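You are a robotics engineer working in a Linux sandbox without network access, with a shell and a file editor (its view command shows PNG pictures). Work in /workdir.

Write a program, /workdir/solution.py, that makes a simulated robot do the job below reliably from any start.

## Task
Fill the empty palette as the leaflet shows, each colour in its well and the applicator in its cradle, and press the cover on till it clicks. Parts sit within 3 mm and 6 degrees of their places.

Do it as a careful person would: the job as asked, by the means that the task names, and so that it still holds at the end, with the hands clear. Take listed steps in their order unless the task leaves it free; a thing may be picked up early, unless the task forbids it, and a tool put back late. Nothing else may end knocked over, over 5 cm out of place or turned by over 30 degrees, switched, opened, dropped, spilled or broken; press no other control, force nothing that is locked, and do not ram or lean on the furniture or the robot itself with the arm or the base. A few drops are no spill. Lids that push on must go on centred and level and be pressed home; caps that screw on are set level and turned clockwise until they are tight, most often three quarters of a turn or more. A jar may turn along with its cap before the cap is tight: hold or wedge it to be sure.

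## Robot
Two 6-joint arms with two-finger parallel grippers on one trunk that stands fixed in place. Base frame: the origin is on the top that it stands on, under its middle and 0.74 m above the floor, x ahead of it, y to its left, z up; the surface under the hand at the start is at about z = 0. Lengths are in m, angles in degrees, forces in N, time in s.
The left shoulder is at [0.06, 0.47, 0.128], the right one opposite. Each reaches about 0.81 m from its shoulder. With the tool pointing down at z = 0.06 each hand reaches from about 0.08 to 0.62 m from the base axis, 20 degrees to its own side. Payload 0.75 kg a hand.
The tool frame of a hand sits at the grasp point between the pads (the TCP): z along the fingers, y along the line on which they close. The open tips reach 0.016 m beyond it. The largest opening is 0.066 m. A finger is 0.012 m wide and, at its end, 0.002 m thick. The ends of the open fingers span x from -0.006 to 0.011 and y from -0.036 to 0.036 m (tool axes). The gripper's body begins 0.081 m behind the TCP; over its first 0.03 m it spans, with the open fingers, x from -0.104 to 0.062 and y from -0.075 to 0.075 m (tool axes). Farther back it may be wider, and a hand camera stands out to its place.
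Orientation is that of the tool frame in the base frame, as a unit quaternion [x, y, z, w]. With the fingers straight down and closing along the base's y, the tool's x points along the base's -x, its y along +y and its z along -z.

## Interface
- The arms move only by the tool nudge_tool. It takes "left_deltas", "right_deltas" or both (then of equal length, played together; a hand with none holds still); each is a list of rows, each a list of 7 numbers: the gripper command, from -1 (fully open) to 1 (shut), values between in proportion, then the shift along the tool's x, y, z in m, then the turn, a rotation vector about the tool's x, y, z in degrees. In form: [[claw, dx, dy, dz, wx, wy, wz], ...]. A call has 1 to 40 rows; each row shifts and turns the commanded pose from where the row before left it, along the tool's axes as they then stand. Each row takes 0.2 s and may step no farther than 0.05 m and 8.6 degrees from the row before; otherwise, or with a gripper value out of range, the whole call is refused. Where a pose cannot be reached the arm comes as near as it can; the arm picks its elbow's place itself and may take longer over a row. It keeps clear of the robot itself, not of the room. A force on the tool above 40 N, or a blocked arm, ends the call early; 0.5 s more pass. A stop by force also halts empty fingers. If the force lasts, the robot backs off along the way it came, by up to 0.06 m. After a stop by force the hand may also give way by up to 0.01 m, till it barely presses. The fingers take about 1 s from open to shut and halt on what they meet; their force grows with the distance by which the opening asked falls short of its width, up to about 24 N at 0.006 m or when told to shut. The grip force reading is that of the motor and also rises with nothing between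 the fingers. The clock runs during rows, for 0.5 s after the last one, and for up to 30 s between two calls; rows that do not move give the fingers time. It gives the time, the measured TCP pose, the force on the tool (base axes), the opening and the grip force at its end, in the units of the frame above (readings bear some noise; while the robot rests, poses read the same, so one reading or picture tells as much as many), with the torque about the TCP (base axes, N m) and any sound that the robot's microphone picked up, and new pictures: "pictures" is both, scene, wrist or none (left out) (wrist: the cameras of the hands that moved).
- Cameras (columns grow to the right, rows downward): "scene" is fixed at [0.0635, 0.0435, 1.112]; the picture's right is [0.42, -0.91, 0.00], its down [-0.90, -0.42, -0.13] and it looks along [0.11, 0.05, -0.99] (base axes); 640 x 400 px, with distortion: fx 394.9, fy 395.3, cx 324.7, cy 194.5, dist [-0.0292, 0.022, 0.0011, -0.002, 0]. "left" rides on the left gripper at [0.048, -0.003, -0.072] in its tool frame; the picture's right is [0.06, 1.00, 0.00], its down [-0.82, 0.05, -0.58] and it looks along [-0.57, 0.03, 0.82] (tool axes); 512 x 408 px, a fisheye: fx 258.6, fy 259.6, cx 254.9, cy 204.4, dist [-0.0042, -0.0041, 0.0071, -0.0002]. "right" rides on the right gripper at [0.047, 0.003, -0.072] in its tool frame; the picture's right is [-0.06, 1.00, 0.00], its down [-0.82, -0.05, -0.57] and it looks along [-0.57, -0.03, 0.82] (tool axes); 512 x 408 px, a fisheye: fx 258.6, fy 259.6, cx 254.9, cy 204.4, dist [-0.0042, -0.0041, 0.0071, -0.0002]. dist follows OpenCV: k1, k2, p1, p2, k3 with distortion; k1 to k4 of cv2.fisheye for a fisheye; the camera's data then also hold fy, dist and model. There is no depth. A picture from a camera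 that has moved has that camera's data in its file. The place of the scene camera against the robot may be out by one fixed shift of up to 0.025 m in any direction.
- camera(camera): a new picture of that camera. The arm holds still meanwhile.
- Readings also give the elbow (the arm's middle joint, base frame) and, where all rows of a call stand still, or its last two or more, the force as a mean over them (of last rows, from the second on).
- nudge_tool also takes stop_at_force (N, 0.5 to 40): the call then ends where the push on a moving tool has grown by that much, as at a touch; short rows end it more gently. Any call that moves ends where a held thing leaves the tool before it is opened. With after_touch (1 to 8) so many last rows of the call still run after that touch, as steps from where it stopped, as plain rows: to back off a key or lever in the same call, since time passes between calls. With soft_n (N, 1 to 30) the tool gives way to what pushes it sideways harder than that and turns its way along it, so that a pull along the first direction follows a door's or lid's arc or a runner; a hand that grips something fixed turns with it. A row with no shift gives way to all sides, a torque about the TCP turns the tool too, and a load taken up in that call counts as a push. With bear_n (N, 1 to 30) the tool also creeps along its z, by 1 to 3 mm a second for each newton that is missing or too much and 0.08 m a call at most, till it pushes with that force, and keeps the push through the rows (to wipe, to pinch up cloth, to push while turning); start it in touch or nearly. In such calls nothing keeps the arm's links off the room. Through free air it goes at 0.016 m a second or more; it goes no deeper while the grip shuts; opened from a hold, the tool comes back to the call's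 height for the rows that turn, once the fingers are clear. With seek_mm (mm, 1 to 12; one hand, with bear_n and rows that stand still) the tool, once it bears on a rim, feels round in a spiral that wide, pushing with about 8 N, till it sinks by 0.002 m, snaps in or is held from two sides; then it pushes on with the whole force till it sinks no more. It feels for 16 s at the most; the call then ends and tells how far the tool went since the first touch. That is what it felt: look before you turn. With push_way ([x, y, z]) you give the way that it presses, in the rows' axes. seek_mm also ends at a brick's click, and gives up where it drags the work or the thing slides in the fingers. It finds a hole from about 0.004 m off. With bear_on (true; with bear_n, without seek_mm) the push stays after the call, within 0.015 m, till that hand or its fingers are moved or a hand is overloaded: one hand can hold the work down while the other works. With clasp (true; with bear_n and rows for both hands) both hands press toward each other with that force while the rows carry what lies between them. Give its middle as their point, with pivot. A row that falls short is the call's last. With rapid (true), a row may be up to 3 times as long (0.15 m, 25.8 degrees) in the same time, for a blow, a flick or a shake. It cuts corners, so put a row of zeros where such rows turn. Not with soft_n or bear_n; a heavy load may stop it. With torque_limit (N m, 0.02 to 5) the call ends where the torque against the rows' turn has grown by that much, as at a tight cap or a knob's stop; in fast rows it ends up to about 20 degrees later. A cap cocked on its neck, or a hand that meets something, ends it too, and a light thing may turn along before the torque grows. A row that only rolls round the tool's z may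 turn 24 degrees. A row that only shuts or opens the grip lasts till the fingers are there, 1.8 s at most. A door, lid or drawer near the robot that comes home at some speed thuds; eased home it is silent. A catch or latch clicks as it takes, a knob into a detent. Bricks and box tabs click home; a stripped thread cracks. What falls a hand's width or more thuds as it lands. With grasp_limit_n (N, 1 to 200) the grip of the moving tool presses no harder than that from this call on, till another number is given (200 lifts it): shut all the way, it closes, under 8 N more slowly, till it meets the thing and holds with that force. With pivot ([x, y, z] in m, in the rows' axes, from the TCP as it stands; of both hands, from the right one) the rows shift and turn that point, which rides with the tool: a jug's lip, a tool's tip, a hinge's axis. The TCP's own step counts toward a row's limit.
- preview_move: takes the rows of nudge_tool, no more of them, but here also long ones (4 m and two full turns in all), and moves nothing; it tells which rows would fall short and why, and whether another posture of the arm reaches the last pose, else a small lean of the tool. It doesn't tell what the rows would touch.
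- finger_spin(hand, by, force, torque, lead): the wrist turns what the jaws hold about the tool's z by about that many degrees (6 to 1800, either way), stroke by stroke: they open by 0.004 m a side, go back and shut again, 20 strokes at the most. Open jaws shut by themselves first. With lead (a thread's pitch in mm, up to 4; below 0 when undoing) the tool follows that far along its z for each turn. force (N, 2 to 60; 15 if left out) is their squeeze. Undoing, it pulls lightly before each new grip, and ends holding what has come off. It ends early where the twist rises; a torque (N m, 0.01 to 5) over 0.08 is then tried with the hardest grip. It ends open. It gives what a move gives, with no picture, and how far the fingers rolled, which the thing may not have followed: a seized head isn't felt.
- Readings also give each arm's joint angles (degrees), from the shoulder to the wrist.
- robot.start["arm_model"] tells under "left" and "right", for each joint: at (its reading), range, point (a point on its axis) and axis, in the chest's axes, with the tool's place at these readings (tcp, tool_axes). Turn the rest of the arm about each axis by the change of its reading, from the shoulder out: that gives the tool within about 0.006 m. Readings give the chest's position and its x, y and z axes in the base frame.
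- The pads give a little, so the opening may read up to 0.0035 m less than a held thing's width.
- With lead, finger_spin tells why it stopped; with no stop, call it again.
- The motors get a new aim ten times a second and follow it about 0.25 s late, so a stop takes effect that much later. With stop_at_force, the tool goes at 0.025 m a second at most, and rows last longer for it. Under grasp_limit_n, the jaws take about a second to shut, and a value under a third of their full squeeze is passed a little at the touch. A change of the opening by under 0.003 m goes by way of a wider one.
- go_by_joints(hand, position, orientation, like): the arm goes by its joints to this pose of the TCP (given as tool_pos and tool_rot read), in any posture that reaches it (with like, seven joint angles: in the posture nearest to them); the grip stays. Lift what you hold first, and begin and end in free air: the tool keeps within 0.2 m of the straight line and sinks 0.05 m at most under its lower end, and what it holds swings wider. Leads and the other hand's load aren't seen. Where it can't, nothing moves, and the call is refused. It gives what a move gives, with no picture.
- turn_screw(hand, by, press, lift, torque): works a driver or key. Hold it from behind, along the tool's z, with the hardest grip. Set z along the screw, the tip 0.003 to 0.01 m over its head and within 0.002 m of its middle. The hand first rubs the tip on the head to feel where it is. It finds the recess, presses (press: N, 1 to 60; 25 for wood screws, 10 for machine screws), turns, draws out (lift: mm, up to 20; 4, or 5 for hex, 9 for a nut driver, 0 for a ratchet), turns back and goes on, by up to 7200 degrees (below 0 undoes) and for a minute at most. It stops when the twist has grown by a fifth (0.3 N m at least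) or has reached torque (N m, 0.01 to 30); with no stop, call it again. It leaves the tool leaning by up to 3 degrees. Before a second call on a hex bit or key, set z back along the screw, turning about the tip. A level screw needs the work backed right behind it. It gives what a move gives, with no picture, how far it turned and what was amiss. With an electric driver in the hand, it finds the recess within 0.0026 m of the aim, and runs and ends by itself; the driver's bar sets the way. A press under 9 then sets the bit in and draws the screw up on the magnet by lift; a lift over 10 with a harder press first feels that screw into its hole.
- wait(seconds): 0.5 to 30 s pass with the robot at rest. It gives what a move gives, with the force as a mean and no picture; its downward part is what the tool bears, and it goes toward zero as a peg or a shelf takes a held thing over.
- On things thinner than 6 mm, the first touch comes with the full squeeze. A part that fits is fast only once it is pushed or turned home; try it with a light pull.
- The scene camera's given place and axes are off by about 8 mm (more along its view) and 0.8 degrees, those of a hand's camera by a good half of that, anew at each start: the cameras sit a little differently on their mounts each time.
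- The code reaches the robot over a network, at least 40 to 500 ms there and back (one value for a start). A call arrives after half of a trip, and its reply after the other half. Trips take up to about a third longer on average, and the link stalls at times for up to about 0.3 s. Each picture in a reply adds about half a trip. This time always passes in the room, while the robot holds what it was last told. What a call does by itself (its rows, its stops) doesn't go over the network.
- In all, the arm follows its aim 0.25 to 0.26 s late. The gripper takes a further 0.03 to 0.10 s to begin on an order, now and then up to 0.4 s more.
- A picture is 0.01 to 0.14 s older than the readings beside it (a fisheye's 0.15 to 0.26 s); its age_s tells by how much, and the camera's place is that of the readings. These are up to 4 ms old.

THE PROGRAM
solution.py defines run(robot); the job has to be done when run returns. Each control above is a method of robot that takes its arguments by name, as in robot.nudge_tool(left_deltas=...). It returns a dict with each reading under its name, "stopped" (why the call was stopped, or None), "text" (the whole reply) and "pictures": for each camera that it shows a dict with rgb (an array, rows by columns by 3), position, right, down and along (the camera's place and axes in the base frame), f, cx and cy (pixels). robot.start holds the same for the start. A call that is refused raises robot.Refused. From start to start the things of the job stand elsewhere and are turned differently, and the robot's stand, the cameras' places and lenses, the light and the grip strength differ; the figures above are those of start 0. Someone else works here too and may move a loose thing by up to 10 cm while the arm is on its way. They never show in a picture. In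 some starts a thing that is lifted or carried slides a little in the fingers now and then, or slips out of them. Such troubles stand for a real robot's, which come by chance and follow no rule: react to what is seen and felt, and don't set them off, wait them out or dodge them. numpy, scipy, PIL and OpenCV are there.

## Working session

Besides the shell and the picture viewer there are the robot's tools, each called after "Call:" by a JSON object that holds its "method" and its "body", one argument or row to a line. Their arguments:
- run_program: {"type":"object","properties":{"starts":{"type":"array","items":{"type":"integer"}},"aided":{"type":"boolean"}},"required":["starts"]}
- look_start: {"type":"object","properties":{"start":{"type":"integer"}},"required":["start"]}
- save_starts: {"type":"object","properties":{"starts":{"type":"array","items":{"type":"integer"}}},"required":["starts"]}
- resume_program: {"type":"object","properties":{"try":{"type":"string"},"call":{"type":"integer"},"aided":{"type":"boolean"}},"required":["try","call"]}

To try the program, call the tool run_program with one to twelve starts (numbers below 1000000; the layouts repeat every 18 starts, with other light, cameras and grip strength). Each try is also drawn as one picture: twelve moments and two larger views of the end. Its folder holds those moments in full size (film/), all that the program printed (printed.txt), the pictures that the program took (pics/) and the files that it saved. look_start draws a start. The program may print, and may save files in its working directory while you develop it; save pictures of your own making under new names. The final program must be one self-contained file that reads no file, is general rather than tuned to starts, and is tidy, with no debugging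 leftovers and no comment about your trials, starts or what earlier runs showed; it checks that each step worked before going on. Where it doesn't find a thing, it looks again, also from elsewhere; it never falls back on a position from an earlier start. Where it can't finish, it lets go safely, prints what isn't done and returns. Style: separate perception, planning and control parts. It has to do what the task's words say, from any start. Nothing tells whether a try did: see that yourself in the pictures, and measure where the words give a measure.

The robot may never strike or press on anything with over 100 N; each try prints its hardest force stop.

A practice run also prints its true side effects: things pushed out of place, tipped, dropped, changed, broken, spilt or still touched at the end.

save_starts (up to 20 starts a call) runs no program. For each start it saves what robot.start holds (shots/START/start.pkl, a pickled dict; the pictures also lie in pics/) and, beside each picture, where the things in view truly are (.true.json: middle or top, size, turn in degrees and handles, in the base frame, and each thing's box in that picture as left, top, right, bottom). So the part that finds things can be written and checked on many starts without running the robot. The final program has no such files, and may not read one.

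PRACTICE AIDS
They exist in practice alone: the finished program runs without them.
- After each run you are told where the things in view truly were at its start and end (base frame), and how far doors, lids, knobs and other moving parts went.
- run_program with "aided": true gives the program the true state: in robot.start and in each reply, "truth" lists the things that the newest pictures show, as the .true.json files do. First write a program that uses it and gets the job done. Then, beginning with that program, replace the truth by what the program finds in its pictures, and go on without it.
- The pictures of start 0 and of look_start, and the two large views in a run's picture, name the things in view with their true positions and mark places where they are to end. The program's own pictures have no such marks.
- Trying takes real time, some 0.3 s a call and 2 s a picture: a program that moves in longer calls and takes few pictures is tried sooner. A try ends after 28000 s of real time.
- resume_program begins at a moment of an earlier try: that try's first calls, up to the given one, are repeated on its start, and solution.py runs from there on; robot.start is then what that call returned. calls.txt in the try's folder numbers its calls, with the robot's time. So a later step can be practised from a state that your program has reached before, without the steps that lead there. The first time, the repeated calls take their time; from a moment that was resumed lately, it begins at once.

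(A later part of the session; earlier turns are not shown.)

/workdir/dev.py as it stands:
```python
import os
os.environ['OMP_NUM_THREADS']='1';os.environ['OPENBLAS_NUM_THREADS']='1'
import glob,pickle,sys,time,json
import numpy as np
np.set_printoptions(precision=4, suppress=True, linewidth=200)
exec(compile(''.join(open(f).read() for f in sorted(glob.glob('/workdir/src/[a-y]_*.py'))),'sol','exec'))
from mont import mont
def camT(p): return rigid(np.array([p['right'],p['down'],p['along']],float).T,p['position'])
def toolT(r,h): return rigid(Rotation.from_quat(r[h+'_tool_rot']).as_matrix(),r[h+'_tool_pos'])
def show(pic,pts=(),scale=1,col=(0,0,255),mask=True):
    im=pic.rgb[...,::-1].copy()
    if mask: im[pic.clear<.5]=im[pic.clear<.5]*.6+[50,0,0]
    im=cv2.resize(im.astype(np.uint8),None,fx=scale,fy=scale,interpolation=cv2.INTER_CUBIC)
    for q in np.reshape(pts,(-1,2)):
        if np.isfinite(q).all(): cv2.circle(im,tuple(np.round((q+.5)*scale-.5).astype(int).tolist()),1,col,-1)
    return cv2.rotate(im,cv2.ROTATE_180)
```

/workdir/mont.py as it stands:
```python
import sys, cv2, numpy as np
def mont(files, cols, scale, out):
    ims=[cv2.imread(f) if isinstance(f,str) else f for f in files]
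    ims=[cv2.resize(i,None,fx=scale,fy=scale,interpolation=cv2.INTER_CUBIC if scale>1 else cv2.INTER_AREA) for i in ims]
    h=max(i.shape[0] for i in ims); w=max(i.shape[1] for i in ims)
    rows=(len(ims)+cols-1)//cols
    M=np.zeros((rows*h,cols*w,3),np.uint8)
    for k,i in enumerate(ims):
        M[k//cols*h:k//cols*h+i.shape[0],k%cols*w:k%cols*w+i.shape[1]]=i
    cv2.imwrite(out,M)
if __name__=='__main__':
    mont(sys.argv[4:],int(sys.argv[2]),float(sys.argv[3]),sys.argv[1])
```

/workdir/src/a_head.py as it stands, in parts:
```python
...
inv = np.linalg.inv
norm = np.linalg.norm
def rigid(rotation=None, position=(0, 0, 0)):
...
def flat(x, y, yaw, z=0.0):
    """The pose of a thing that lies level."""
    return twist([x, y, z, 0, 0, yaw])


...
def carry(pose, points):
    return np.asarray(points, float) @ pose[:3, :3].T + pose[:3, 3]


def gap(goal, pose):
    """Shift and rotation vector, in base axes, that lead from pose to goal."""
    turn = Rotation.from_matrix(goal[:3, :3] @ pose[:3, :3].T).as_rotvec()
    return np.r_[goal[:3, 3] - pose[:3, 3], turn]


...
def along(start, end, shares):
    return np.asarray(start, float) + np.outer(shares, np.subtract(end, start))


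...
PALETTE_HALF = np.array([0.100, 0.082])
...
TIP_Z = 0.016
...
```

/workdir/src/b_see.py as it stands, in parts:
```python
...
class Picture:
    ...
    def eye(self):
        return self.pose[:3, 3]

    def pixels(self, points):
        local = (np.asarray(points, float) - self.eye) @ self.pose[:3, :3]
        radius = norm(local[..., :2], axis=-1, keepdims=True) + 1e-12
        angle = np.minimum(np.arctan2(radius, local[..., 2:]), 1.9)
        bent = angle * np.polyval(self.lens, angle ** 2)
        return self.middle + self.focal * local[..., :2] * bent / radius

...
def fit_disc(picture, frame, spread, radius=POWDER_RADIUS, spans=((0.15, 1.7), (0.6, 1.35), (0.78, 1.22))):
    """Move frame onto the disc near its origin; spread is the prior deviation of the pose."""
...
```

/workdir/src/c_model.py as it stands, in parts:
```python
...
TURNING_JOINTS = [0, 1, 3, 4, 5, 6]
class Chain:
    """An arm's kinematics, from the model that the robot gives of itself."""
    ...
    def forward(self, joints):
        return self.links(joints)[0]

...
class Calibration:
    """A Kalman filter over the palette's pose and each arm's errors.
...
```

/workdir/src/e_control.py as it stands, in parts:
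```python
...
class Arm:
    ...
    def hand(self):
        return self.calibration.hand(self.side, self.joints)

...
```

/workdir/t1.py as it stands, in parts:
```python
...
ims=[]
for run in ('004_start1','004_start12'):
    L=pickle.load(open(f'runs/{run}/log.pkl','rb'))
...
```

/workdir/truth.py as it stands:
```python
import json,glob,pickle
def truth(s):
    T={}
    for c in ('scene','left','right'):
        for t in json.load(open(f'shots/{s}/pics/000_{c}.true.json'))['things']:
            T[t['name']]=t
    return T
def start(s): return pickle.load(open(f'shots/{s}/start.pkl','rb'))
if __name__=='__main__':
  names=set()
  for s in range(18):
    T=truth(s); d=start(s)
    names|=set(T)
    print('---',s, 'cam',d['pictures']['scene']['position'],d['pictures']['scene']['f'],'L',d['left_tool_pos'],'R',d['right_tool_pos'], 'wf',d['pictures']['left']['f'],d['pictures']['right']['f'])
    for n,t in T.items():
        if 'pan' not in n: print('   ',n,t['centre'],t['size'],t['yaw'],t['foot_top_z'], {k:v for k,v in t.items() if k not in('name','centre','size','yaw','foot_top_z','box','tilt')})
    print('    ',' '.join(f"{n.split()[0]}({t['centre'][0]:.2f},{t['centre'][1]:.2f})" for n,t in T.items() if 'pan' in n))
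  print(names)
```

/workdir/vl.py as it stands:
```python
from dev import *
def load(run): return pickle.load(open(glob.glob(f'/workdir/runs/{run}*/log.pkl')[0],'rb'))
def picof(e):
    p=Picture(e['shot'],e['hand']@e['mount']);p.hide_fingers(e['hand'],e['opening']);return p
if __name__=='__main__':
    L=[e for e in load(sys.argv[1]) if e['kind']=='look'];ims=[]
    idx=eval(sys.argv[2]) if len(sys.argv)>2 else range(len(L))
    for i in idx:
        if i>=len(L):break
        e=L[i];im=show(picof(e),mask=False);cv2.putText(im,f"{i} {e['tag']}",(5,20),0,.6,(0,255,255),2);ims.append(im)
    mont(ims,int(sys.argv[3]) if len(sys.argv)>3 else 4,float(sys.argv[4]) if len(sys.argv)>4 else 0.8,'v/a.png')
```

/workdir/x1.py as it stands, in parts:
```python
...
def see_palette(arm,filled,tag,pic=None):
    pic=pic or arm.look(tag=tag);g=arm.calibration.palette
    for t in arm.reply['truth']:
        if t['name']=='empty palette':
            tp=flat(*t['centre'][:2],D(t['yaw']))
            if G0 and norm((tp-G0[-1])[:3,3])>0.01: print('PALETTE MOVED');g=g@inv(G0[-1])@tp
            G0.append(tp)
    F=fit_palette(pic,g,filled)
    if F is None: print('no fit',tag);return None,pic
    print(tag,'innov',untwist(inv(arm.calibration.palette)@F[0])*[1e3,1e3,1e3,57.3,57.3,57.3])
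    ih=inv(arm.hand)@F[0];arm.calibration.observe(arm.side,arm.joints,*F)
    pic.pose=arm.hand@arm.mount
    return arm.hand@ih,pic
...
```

```bash
cd /workdir; python - <<'E'
import sys;sys.path.insert(0,'/workdir')
from vl import *
np.set_printoptions(precision=2,suppress=True,linewidth=220,sign=' ',floatmode='fixed')
LL=load('007');S=[e for e in LL if e['kind']=='send' and e['side']=='left']
d=np.degrees
Q=np.array([e['reply']['left_joint angles'] for e in S])[:,TURNING_JOINTS];K=d([e['q'] for e in S]);C=d([e['cmd'] for e in S])
print((K-Q).mean(0),(K-Q).std(0))
ch=Chain(LL[0]['start'],'left')
G=np.array([gap(toolT(e['reply'],'left'),ch.forward(np.radians(q))) for e,q in zip(S,Q)])*[1e3,1e3,1e3,57.3,57.3,57.3]
print(G.mean(0),G.std(0))
for i in range(26,62): print(f"{S[i]['reply']['t']:6.1f}",'dc',(C[i]-C[i-1])[:5],'dq',(Q[i]-Q[i-1])[:5],'lag',(Q[i]-C[i])[:5],'k-q',(K[i]-Q[i])[:5])
E
```

```text
[-0.02 -0.02  0.03 -0.01 -0.02 -0.03] [ 0.04  0.05  0.09  0.06  0.08  0.07]
[ 0.14  0.15 -0.03  0.00 -0.01 -0.01] [ 0.26  0.25  0.30  0.07  0.06  0.06]
  51.9 dc [ 0.00  0.00  0.00  0.00  0.00] dq [ 0.00  0.00  0.00  0.10  0.00] lag [-0.73 -0.50 -0.19 -0.17  1.38] k-q [-0.04 -0.05  0.05 -0.05 -0.06]
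  53.6 dc [-0.72  1.20  1.80  0.00 -2.17] dq [-0.20  1.10  1.10 -0.10 -2.00] lag [-0.21 -0.60 -0.89 -0.27  1.55] k-q [-0.04 -0.07  0.02  0.04 -0.06]
  54.9 dc [ 0.59  0.12 -1.17  0.00  0.35] dq [ 0.10  0.20 -0.10 -0.20 -0.10] lag [-0.70 -0.52  0.19 -0.47  1.10] k-q [-0.02  0.01 -0.00  0.02  0.00]
  56.3 dc [-0.48 -1.10 -0.31  0.11  0.25] dq [ 0.00  0.00 -0.40  0.10  0.30] lag [-0.22  0.58  0.10 -0.48  1.15] k-q [-0.01 -0.09  0.21 -0.04 -0.17]
  57.7 dc [-0.07 -0.06 -0.13  0.19  0.07] dq [-0.10  0.00 -0.30  0.10  0.20] lag [-0.25  0.64 -0.07 -0.57  1.29] k-q [ 0.04 -0.02  0.06 -0.04 -0.05]
  59.0 dc [ 0.55 -0.13  1.37  0.09 -0.70] dq [ 0.10  0.00  0.60  0.20 -0.70] lag [-0.71  0.77 -0.85 -0.46  1.29] k-q [ 0.03 -0.02  0.04 -0.13  0.02]
  59.8 dc [ 0.00  0.00  0.00  0.00  0.00] dq [ 0.00  0.00  0.00  0.00  0.00] lag [-0.71  0.77 -0.85 -0.46  1.29] k-q [ 0.04 -0.03  0.05 -0.13  0.01]
  61.2 dc [-0.58 -0.07 -0.83  0.00  0.30] dq [ 0.00 -0.10  0.00  0.00  0.20] lag [-0.13  0.74 -0.01 -0.46  1.18] k-q [-0.00  0.07 -0.02  0.11  0.02]
  62.6 dc [-0.08 -0.05  0.79 -0.12 -0.30] dq [-0.10  0.00  0.10  0.20  0.10] lag [-0.15  0.79 -0.71 -0.14  1.58] k-q [ 0.01  0.06 -0.15 -0.03  0.06]
  64.0 dc [ 0.55 -0.05  0.16 -0.33 -0.29] dq [ 0.10  0.00  0.00 -0.50 -0.50] lag [-0.60  0.84 -0.86 -0.31  1.37] k-q [-0.01 -0.01 -0.06 -0.02  0.01]
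  65.3 dc [-0.54  1.02 -0.97  0.64  0.80] dq [ 0.00  0.00  0.00  0.50  0.10] lag [-0.06 -0.18  0.11 -0.45  0.67] k-q [-0.06 -0.06  0.01 -0.00  0.01]
  66.7 dc [-0.01  0.19 -0.22 -0.45  0.21] dq [-0.20  0.00 -0.40 -0.20  0.80] lag [-0.25 -0.38 -0.07 -0.20  1.26] k-q [ 0.00 -0.01  0.07  0.01 -0.12]
  67.4 dc [ 0.00  0.00  0.00  0.00  0.00] dq [ 0.00  0.00  0.00  0.00 -0.10] lag [-0.25 -0.38 -0.07 -0.20  1.16] k-q [-0.01  0.02  0.00  0.01  0.03]
  70.1 dc [ 0.55  0.93  1.61  0.00 -2.09] dq [ 0.10  0.50  0.90 -0.10 -2.00] lag [-0.70 -0.80 -0.78 -0.30  1.25] k-q [ 0.00  0.01  0.12  0.02 -0.10]
  70.8 dc [ 0.00  0.00  0.00  0.00  0.00] dq [ 0.00  0.00  0.10  0.00  0.00] lag [-0.70 -0.80 -0.68 -0.30  1.25] k-q [ 0.00  0.01  0.02  0.02 -0.10]
  72.3 dc [ 0.00  0.00  0.00  0.00  0.00] dq [ 0.30  0.20  0.00  0.00 -0.10] lag [-0.40 -0.60 -0.68 -0.30  1.15] k-q [-0.08 -0.05 -0.03  0.09  0.01]
  74.5 dc [ 0.00 -4.23 -3.98  0.00  6.05] dq [ 0.00 -2.70 -2.80  0.10  5.70] lag [-0.40  0.92  0.50 -0.20  0.80] k-q [-0.06 -0.07  0.03 -0.06  0.02]
  75.2 dc [ 0.00  0.00  0.00  0.00  0.00] dq [ 0.00 -0.10  0.00  0.00  0.10] lag [-0.40  0.82  0.50 -0.20  0.90] k-q [-0.07 -0.08  0.09 -0.02 -0.18]
  77.7 dc [-19.55  -4.38   4.71  -0.28   0.17] dq [-19.40  -4.10   2.80  -0.10   0.70] lag [-0.25  1.10 -1.42 -0.03  1.43] k-q [-0.07 -0.01 -0.02  0.00  0.05]
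  79.0 dc [ 0.55 -0.24  0.82 -0.13 -1.29] dq [ 0.00 -0.20  0.90  0.00 -1.20] lag [-0.80  1.14 -1.34  0.10  1.52] k-q [-0.02 -0.15  0.16 -0.02 -0.21]
  79.8 dc [ 0.00  0.00  0.00  0.00  0.00] dq [ 0.00 -0.10  0.00  0.00  0.00] lag [-0.80  1.04 -1.34  0.10  1.52] k-q [-0.03 -0.08  0.20 -0.02 -0.23]
  81.5 dc [ 0.00  3.39  3.93 -0.13 -5.42] dq [ 0.30  1.60  4.70 -0.40 -5.70] lag [-0.50 -0.75 -0.57 -0.17  1.24] k-q [ 0.01 -0.00 -0.03 -0.06  0.10]
  82.9 dc [-0.52  0.55 -1.73  0.45  0.00] dq [-0.20  0.60 -0.90  0.50 -0.20] lag [-0.17 -0.70  0.27 -0.12  1.04] k-q [-0.03  0.01  0.08  0.02 -0.09]
  84.2 dc [-0.08 -1.24  1.15 -0.33  0.17] dq [-0.20  0.00  0.10 -0.10  0.10] lag [-0.29  0.54 -0.78  0.10  0.97] k-q [-0.01  0.03  0.04 -0.02  0.03]
  85.0 dc [ 0.00  0.00  0.00  0.00  0.00] dq [ 0.00  0.00  0.10  0.00  0.00] lag [-0.29  0.54 -0.68  0.10  0.97] k-q [-0.01  0.01 -0.02 -0.02  0.02]
  86.8 dc [ 0.73  3.10  1.64 -0.16 -3.61] dq [ 0.20  2.10  1.20  0.10 -3.10] lag [-0.82 -0.46 -1.13  0.36  1.48] k-q [-0.09 -0.04  0.13 -0.03 -0.17]
  88.2 dc [ 0.00 -1.57  0.26 -0.25  0.00] dq [ 0.00 -0.40  0.80 -0.20 -0.50] lag [-0.82  0.71 -0.58  0.40  0.98] k-q [ 0.02  0.04  0.01 -0.07  0.05]
  89.5 dc [-0.61  1.38 -1.53  0.00  0.37] dq [ 0.00  0.20 -0.90 -0.10  0.60] lag [-0.21 -0.47  0.04  0.30  1.22] k-q [-0.05 -0.03  0.07 -0.06 -0.06]
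  90.9 dc [-0.02  0.00  1.10  0.16 -0.38] dq [-0.10  0.00  0.50  0.00 -0.40] lag [-0.29 -0.47 -0.56  0.15  1.20] k-q [-0.04 -0.03  0.06 -0.01 -0.05]
  91.6 dc [ 0.00  0.00  0.00  0.00  0.00] dq [ 0.00  0.00  0.00  0.00  0.00] lag [-0.29 -0.47 -0.56  0.15  1.20] k-q [-0.02  0.06 -0.07 -0.09  0.14]
  94.0 dc [ 0.00  0.00  0.00  0.00  0.00] dq [-0.10  0.00  0.00  0.10  0.00] lag [-0.39 -0.47 -0.56  0.25  1.20] k-q [-0.00  0.02  0.02 -0.06  0.06]
  95.6 dc [ 0.68 -3.99 -3.24  0.00  5.71] dq [ 0.40 -2.90 -2.30 -0.10  5.60] lag [-0.68  0.62  0.38  0.15  1.10] k-q [-0.00  0.03 -0.03 -0.02  0.06]
  97.8 dc [ 14.84   9.32 -13.12   0.00   4.70] dq [ 14.80   8.60 -13.70  -0.20   4.80] lag [-0.72 -0.10 -0.20 -0.05  1.19] k-q [-0.05 -0.10  0.14  0.05 -0.21]
  99.1 dc [ 0.06 -1.65  1.01 -0.02  0.12] dq [ 0.00 -0.40  0.10  0.00  0.30] lag [-0.78  1.15 -1.10 -0.03  1.38] k-q [ 0.01  0.04  0.04  0.05  0.01]
  99.9 dc [ 0.00  0.00  0.00  0.00  0.00] dq [ 0.00  0.00  0.00  0.00  0.00] lag [-0.78  1.15 -1.10 -0.03  1.38] k-q [ 0.01  0.01  0.08  0.05  0.00]
 101.5 dc [ 0.09  2.71  1.70  0.00 -3.11] dq [ 0.10  1.00  1.90  0.00 -3.10] lag [-0.76 -0.56 -0.90 -0.03  1.39] k-q [-0.04 -0.00  0.12 -0.04 -0.03]
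```

```bash
cd /workdir; python - <<'E'
import sys;sys.path.insert(0,'/workdir')
from vl import *
L=[e for e in load('007') if e['kind']=='look']
print([(t['name'][:6],t['centre'],t['size'],t['foot_top_z']) for t in L[-1]['truth'] if t['centre'][2]>0.012])
ims=[]
for tagp in ('open','pressed','after'):
  for e in L:
    if e['tag'].startswith(tagp):
        p=picof(e);c=p.pixels(carry(e['hand'],[0,0,0.008 if tagp!='after' else 0.045])).astype(int)
        im=e['shot']['rgb'][c[1]-55:c[1]+55,c[0]-55:c[0]+55,::-1][::-1,::-1];ims.append(np.ascontiguousarray(im))
mont(ims,6,2.5,'v/a.png')
E
```

```text
[('cream ', [0.407, 0.043, 0.014], [0.03, 0.03, 0.013], [0.007, 0.02]), ('orange', [0.321, -0.046, 0.014], [0.03, 0.03, 0.013], [0.007, 0.02]), ('purple', [0.364, -0.002, 0.014], [0.03, 0.03, 0.013], [0.007, 0.02]), ('teal e', [0.323, 0.046, 0.014], [0.03, 0.03, 0.013], [0.007, 0.02]), ('grey e', [0.365, 0.044, 0.014], [0.03, 0.03, 0.013], [0.007, 0.02]), ('black ', [0.322, -0.001, 0.014], [0.03, 0.03, 0.013], [0.007, 0.02]), ('clear ', [0.336, -0.295, 0.024], [0.2, 0.164, 0.04], [0.004, 0.044])]
```

View /workdir/v/a.png

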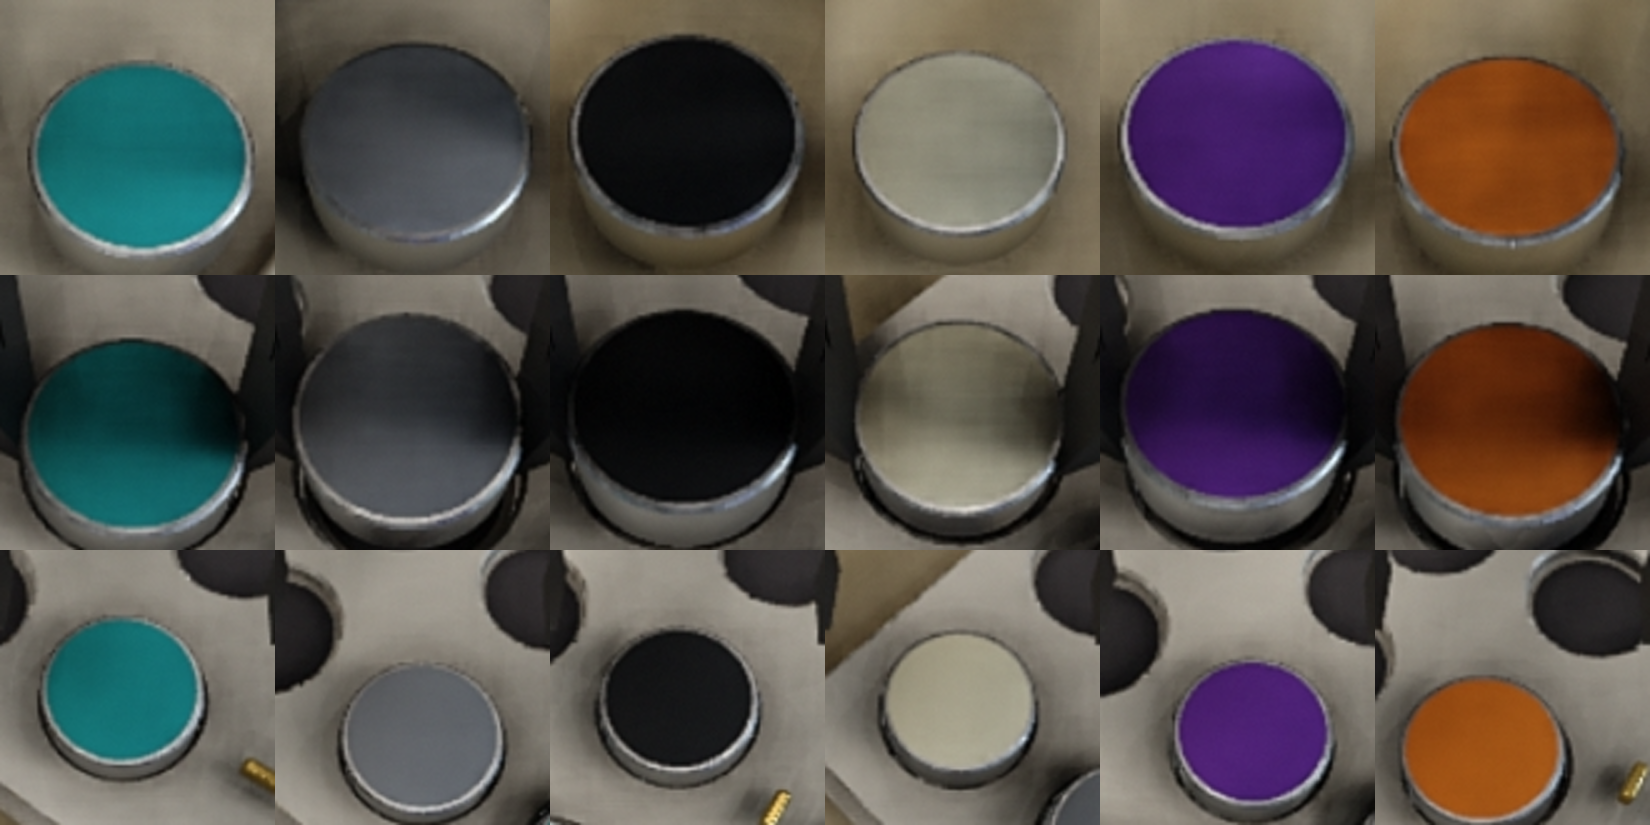

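```bash
cd /workdir; python - <<'E'
import sys;sys.path.insert(0,'/workdir')
from vl import *
np.set_printoptions(precision=1,suppress=True,linewidth=220,sign=' ',floatmode='fixed')
LL=load('007');cal=Calibration(LL[0]['start']);K=[e for e in LL if e['kind']=='look']
print(np.degrees(K[-1]['state'][3:9]),K[-1]['state'][9:12]*1e3,np.degrees(K[-1]['state'][12:15]))
S=[e for e in LL if e['kind']=='send' and e['side']=='left']
for e in S:
    if 36<e['reply']['t']<48 or 84<e['reply']['t']<94:
        o=[carry(cal.hand('left',e['q'],st),[0,0,TIP_Z])*1e3 for st in (K[4]['state'],K[-1]['state'])]
        print(e['reply']['t'],*o,e['reply']['left_wrist_force'],e['reply']['left_opening'])
# pans: ray at known height against truth
for e in K:
    if e['tag'].startswith(('pan','open')):
        e=dict(e,hand=cal.hand('left',e['q'],K[-1]['state']));p=picof(e)
        t=min([t for t in e['truth'] if 'pan' in t['name']],key=lambda t:norm(np.subtract(t['centre'],e['hand'][:3,3])))
        top=np.array([*t['centre'][:2],t['foot_top_z'][1]]);f,s=fit_disc(p,rigid(None,top),[.01,.01,.01,1e-4,1e-4,1e-4]);c=f[:3,3];k=(top[2]-p.eye[2])/(c[2]-p.eye[2]);x=p.eye+k*(c-p.eye)
        print(t['name'][:6],e['tag'][:4],(x-top)*1e3,'r %.2f'%(k*13.7),s)
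E
```

```text
[ 0.1  0.4 -0.5 -1.4  2.5 -2.2] [ 3.7  0.1 -0.4] [ 0.0  0.2  0.1]
36.8 [ 244.7  219.4   69.4] [ 244.9  218.3   70.1] [1.5, -1.5, -0.3] 0.05
38.4 [ 242.8  221.7   23.7] [ 243.0  220.5   24.3] [-0.4, 0.0, 1.2] 0.05
39.1 [ 242.6  221.9   23.2] [ 242.8  220.7   23.8] [1.1, -0.4, 1.5] 0.05
40.8 [ 241.5  222.2   10.7] [ 241.7  221.0   11.2] [0.6, 2.9, 15.1] 0.0498
42.1 [ 241.5  221.9   10.6] [ 241.7  220.8   11.1] [-1.7, 6.7, 26.5] 0.0499
43.7 [ 241.7  221.8   10.8] [ 241.9  220.6   11.4] [-0.3, 1.7, 6.0] 0.0499
44.4 [ 241.8  221.8   10.9] [ 242.0  220.6   11.5] [-0.2, 0.8, 3.5] 0.0499
47.0 [ 241.4  220.3   10.6] [ 241.6  219.2   11.1] [1.1, -1.1, 4.1] 0.0281
84.2 [ 421.0  170.1   30.8] [ 421.0  169.0   30.9] [3.5, -3.6, -0.7] 0.0501
85.0 [ 420.9  170.2   30.8] [ 420.9  169.1   30.9] [4.1, -3.3, 0.1] 0.0501
86.8 [ 420.5  169.0    7.5] [ 420.5  167.8    7.5] [0.2, 0.5, 1.2] 0.0501
88.2 [ 418.5  170.4    6.9] [ 418.6  169.3    7.0] [2.3, -2.4, -0.5] 0.0501
89.5 [ 421.4  169.2    9.8] [ 421.4  168.1    9.8] [-3.9, 3.2, -0.2] 0.0501
90.9 [ 420.5  170.6    7.4] [ 420.6  169.5    7.4] [-1.1, 0.8, 0.9] 0.0501
91.6 [ 420.5  170.8    7.3] [ 420.6  169.6    7.4] [-1.2, 0.4, 0.3] 0.0501
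teal e pan [-4.7  1.4 -0.0] r 13.16 1.0
teal e pan [-4.7  1.3  0.0] r 13.41 1.0
teal e open [-4.3  1.5  0.0] r 13.55 1.0
grey e pan [-4.0  2.8 -0.0] r 13.72 0.85
grey e pan [-4.3  2.4  0.0] r 13.61 0.75
grey e open [-4.4  2.9  0.0] r 14.12 0.575
black  pan [-4.8  0.4  0.0] r 13.22 1.0
black  pan [-4.8  0.0 -0.0] r 13.45 1.0
black  open [-4.9 -0.2 -0.0] r 13.65 0.975
cream  pan [-5.2  0.7  0.0] r 14.57 0.925
cream  pan [-5.2  0.3 -0.0] r 14.49 0.925
cream  open [-4.6  0.5 -0.0] r 14.04 0.9
purple pan [-5.1  0.7  0.0] r 13.31 1.0
purple pan [-4.9  0.0 -0.0] r 13.52 1.0
purple open [-4.9  0.1 -0.0] r 13.63 1.0
orange pan [-4.6  0.7  0.0] r 13.20 1.0
orange pan [-4.7 -0.0 -0.0] r 13.51 1.0
orange open [-4.3 -0.3 -0.0] r 13.67 0.925
```

```bash
cd /workdir; python - <<'E'
import sys;sys.path.insert(0,'/workdir')
from vl import *
from truth import truth
seen=set()
for run in ('006','007','004_start1/','004_start12','003'):
    for e in pickle.load(open(glob.glob(f'runs/{run}*/log.pkl'.replace('/*','/') if run.endswith('/') else f'runs/{run}*/log.pkl')[0],'rb')):
        for t in (e.get('truth') or (e.get('r') or {}).get('truth') or []):
            if ('tray' in t['name'] or 'leaflet' in t['name'] or 'pan' not in t['name']) and (run,t['name']) not in seen: seen.add((run,t['name']));print(run,t['name'],t['centre'],t['size'],t['yaw'],t['tilt'],t['foot_top_z'])
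for s in range(18):
    T=truth(s);P=[t for n,t in T.items() if 'eyeshadow pan' in n and 'tray' not in n];C=np.array([t['centre'][:2] for t in P]);d=norm(C[:,None]-C,axis=2)+np.eye(len(C))
    pal=T['empty palette'];loc=carry(inv(flat(*pal['centre'][:2],np.radians(pal['yaw']))),np.c_[C,0*C[:,0]])[:,:2];dp=norm(np.maximum(np.abs(loc)-PALETTE_HALF,0),axis=1)
    ap=T['double-ended applicator'];A=carry(flat(*ap['centre'][:2],np.radians(ap['yaw'])),along([-.02,0,0],[.02,0,0],[0,.5,1]));la=carry(inv(flat(*pal['centre'][:2],np.radians(pal['yaw']))),A[1:2])[:,:2]
    print(s,'minpp %.3f minpal %.3f app-pal %.3f'%(d.min(),dp.min(),norm(np.maximum(np.abs(la)-PALETTE_HALF,0))),'tray:',[tuple(t['centre'][:2]) for t in P if t['centre'][2]>.009])
E
```

```text
006 empty palette [0.345, -0.018, 0.009] [0.2, 0.164, 0.017] -90.0 0 [0.0, 0.017]
006 double-ended applicator [0.098, -0.278, 0.005] [0.13, 0.009, 0.009] 95.0 0 [0.0, 0.009]
006 clear palette cover [0.364, -0.325, 0.024] [0.2, 0.164, 0.04] -104.0 0 [0.004, 0.044]
006 palette cover tray [0.337, -0.318, 0.005] [0.24, 0.25, 0.01] -104.0 0 [0.0, 0.01]
007 empty palette [0.345, -0.018, 0.009] [0.2, 0.164, 0.017] -90.0 0 [0.0, 0.017]
007 double-ended applicator [0.219, -0.005, 0.005] [0.13, 0.009, 0.009] 104.0 0 [0.0, 0.009]
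007 clear palette cover [0.336, -0.295, 0.024] [0.2, 0.164, 0.04] -95.0 0 [0.004, 0.044]
007 eyeshadow pan tray [0.345, 0.242, 0.005] [0.25, 0.25, 0.01] -90.0 0 [0.0, 0.01]
007 palette cover tray [0.309, -0.293, 0.005] [0.24, 0.25, 0.01] -95.0 0 [0.0, 0.01]
004_start1/ empty palette [0.345, -0.068, 0.009] [0.2, 0.164, 0.017] -90.0 0 [0.0, 0.017]
004_start1/ double-ended applicator [0.111, -0.231, 0.005] [0.13, 0.009, 0.009] 61.0 0 [0.0, 0.009]
004_start1/ clear palette cover [0.385, -0.369, 0.024] [0.2, 0.164, 0.04] -94.0 0 [0.004, 0.044]
004_start1/ palette cover tray [0.357, -0.368, 0.005] [0.24, 0.25, 0.01] -94.0 0 [0.0, 0.01]
004_start1/ palette leaflet [0.627, -0.091, 0.133] [0.42, 0.193, 0.265] -88.0 0 [0.0, 0.265]
004_start12 empty palette [0.384, -0.049, 0.009] [0.2, 0.164, 0.017] 178.0 0 [0.0, 0.017]
004_start12 double-ended applicator [0.195, -0.109, 0.005] [0.13, 0.009, 0.009] 48.0 0 [0.0, 0.009]
004_start12 clear palette cover [0.362, -0.345, 0.024] [0.2, 0.164, 0.04] -83.0 0 [0.004, 0.044]
004_start12 palette cover tray [0.334, -0.349, 0.005] [0.24, 0.25, 0.01] -83.0 0 [0.0, 0.01]
004_start12 palette leaflet [0.618, -0.1, 0.133] [0.42, 0.193, 0.265] -93.0 0 [0.0, 0.265]
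003 empty palette [0.345, -0.018, 0.009] [0.2, 0.164, 0.017] -90.0 0 [0.0, 0.017]
003 double-ended applicator [0.098, -0.278, 0.005] [0.13, 0.009, 0.009] 95.0 0 [0.0, 0.009]
003 clear palette cover [0.364, -0.325, 0.024] [0.2, 0.164, 0.04] -104.0 0 [0.004, 0.044]
003 palette cover tray [0.337, -0.318, 0.005] [0.24, 0.25, 0.01] -104.0 0 [0.0, 0.01]
003 palette leaflet [0.608, 0.04, 0.133] [0.42, 0.193, 0.265] -91.0 0 [0.0, 0.265]
0 minpp 0.060 minpal 0.044 app-pal 0.230 tray: [(0.265, 0.173), (0.434, 0.238), (0.376, 0.333)]
1 minpp 0.071 minpal 0.076 app-pal 0.165 tray: [(0.376, 0.108), (0.256, 0.248), (0.251, 0.119), (0.312, 0.291), (0.441, 0.173)]
2 minpp 0.059 minpal 0.093 app-pal 0.133 tray: [(0.266, 0.23), (0.437, 0.177), (0.379, 0.092), (0.248, 0.147), (0.376, 0.283)]
3 minpp 0.061 minpal 0.038 app-pal 0.082 tray: [(0.267, 0.298), (0.439, 0.23), (0.396, 0.171), (0.28, 0.227), (0.317, 0.163)]
4 minpp 0.064 minpal 0.064 app-pal 0.150 tray: [(0.443, 0.276), (0.376, 0.333)]
5 minpp 0.057 minpal 0.043 app-pal 0.110 tray: [(0.219, 0.343), (0.254, 0.285), (0.212, 0.199), (0.319, 0.172), (0.267, 0.214)]
6 minpp 0.055 minpal 0.034 app-pal 0.128 tray: [(0.448, 0.199), (0.441, 0.254), (0.24, 0.204), (0.317, 0.164)]
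7 minpp 0.061 minpal 0.058 app-pal 0.125 tray: [(0.443, 0.173), (0.381, 0.09), (0.241, 0.174), (0.376, 0.283)]
8 minpp 0.061 minpal 0.054 app-pal 0.118 tray: [(0.29, 0.225), (0.444, 0.15), (0.263, 0.104), (0.266, 0.297)]
9 minpp 0.049 minpal 0.048 app-pal 0.158 tray: [(0.268, 0.161), (0.317, 0.164)]
10 minpp 0.055 minpal 0.068 app-pal 0.147 tray: [(0.438, 0.279), (0.409, 0.183), (0.376, 0.283)]
11 minpp 0.057 minpal 0.048 app-pal 0.099 tray: [(0.251, 0.224), (0.432, 0.156), (0.25, 0.146), (0.376, 0.283)]
12 minpp 0.058 minpal 0.060 app-pal 0.087 tray: [(0.322, 0.278), (0.245, 0.166), (0.411, 0.154), (0.263, 0.221), (0.317, 0.164)]
13 minpp 0.064 minpal 0.039 app-pal 0.067 tray: [(0.365, 0.1), (0.242, 0.097), (0.427, 0.17), (0.351, 0.213), (0.267, 0.276), (0.376, 0.283)]
14 minpp 0.058 minpal 0.045 app-pal 0.108 tray: [(0.373, 0.148), (0.264, 0.091), (0.313, 0.294), (0.317, 0.164)]
15 minpp 0.055 minpal 0.036 app-pal 0.044 tray: [(0.245, 0.22), (0.424, 0.167)]
16 minpp 0.081 minpal 0.061 app-pal 0.210 tray: [(0.382, 0.115), (0.312, 0.263), (0.289, 0.087), (0.317, 0.164)]
17 minpp 0.059 minpal 0.038 app-pal 0.183 tray: [(0.365, 0.149), (0.295, 0.11), (0.241, 0.087), (0.429, 0.104), (0.376, 0.283)]
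```

```bash
cd /workdir; python - <<'E'
from dev import *
L=pickle.load(open('runs/003_start0/log.pkl','rb'));ims=[]
for i in (44,45,47,49,7,42):
    e=L[i];ims.append(np.ascontiguousarray(e['r']['pictures'][e['h']]['rgb'][::-1,::-1,::-1]));print(e['tag'],e['cp'])
mont(ims,3,1.2,'v/a.png')
E
```

```text
cover [ 0.36 -0.32  0.14]
cover2 [ 0.3  -0.25  0.08]
app [ 0.1  -0.27  0.06]
app [ 0.1  -0.27  0.06]
cradle2 [ 0.28 -0.05  0.06]
leaf [ 0.4  -0.13  0.15]
```

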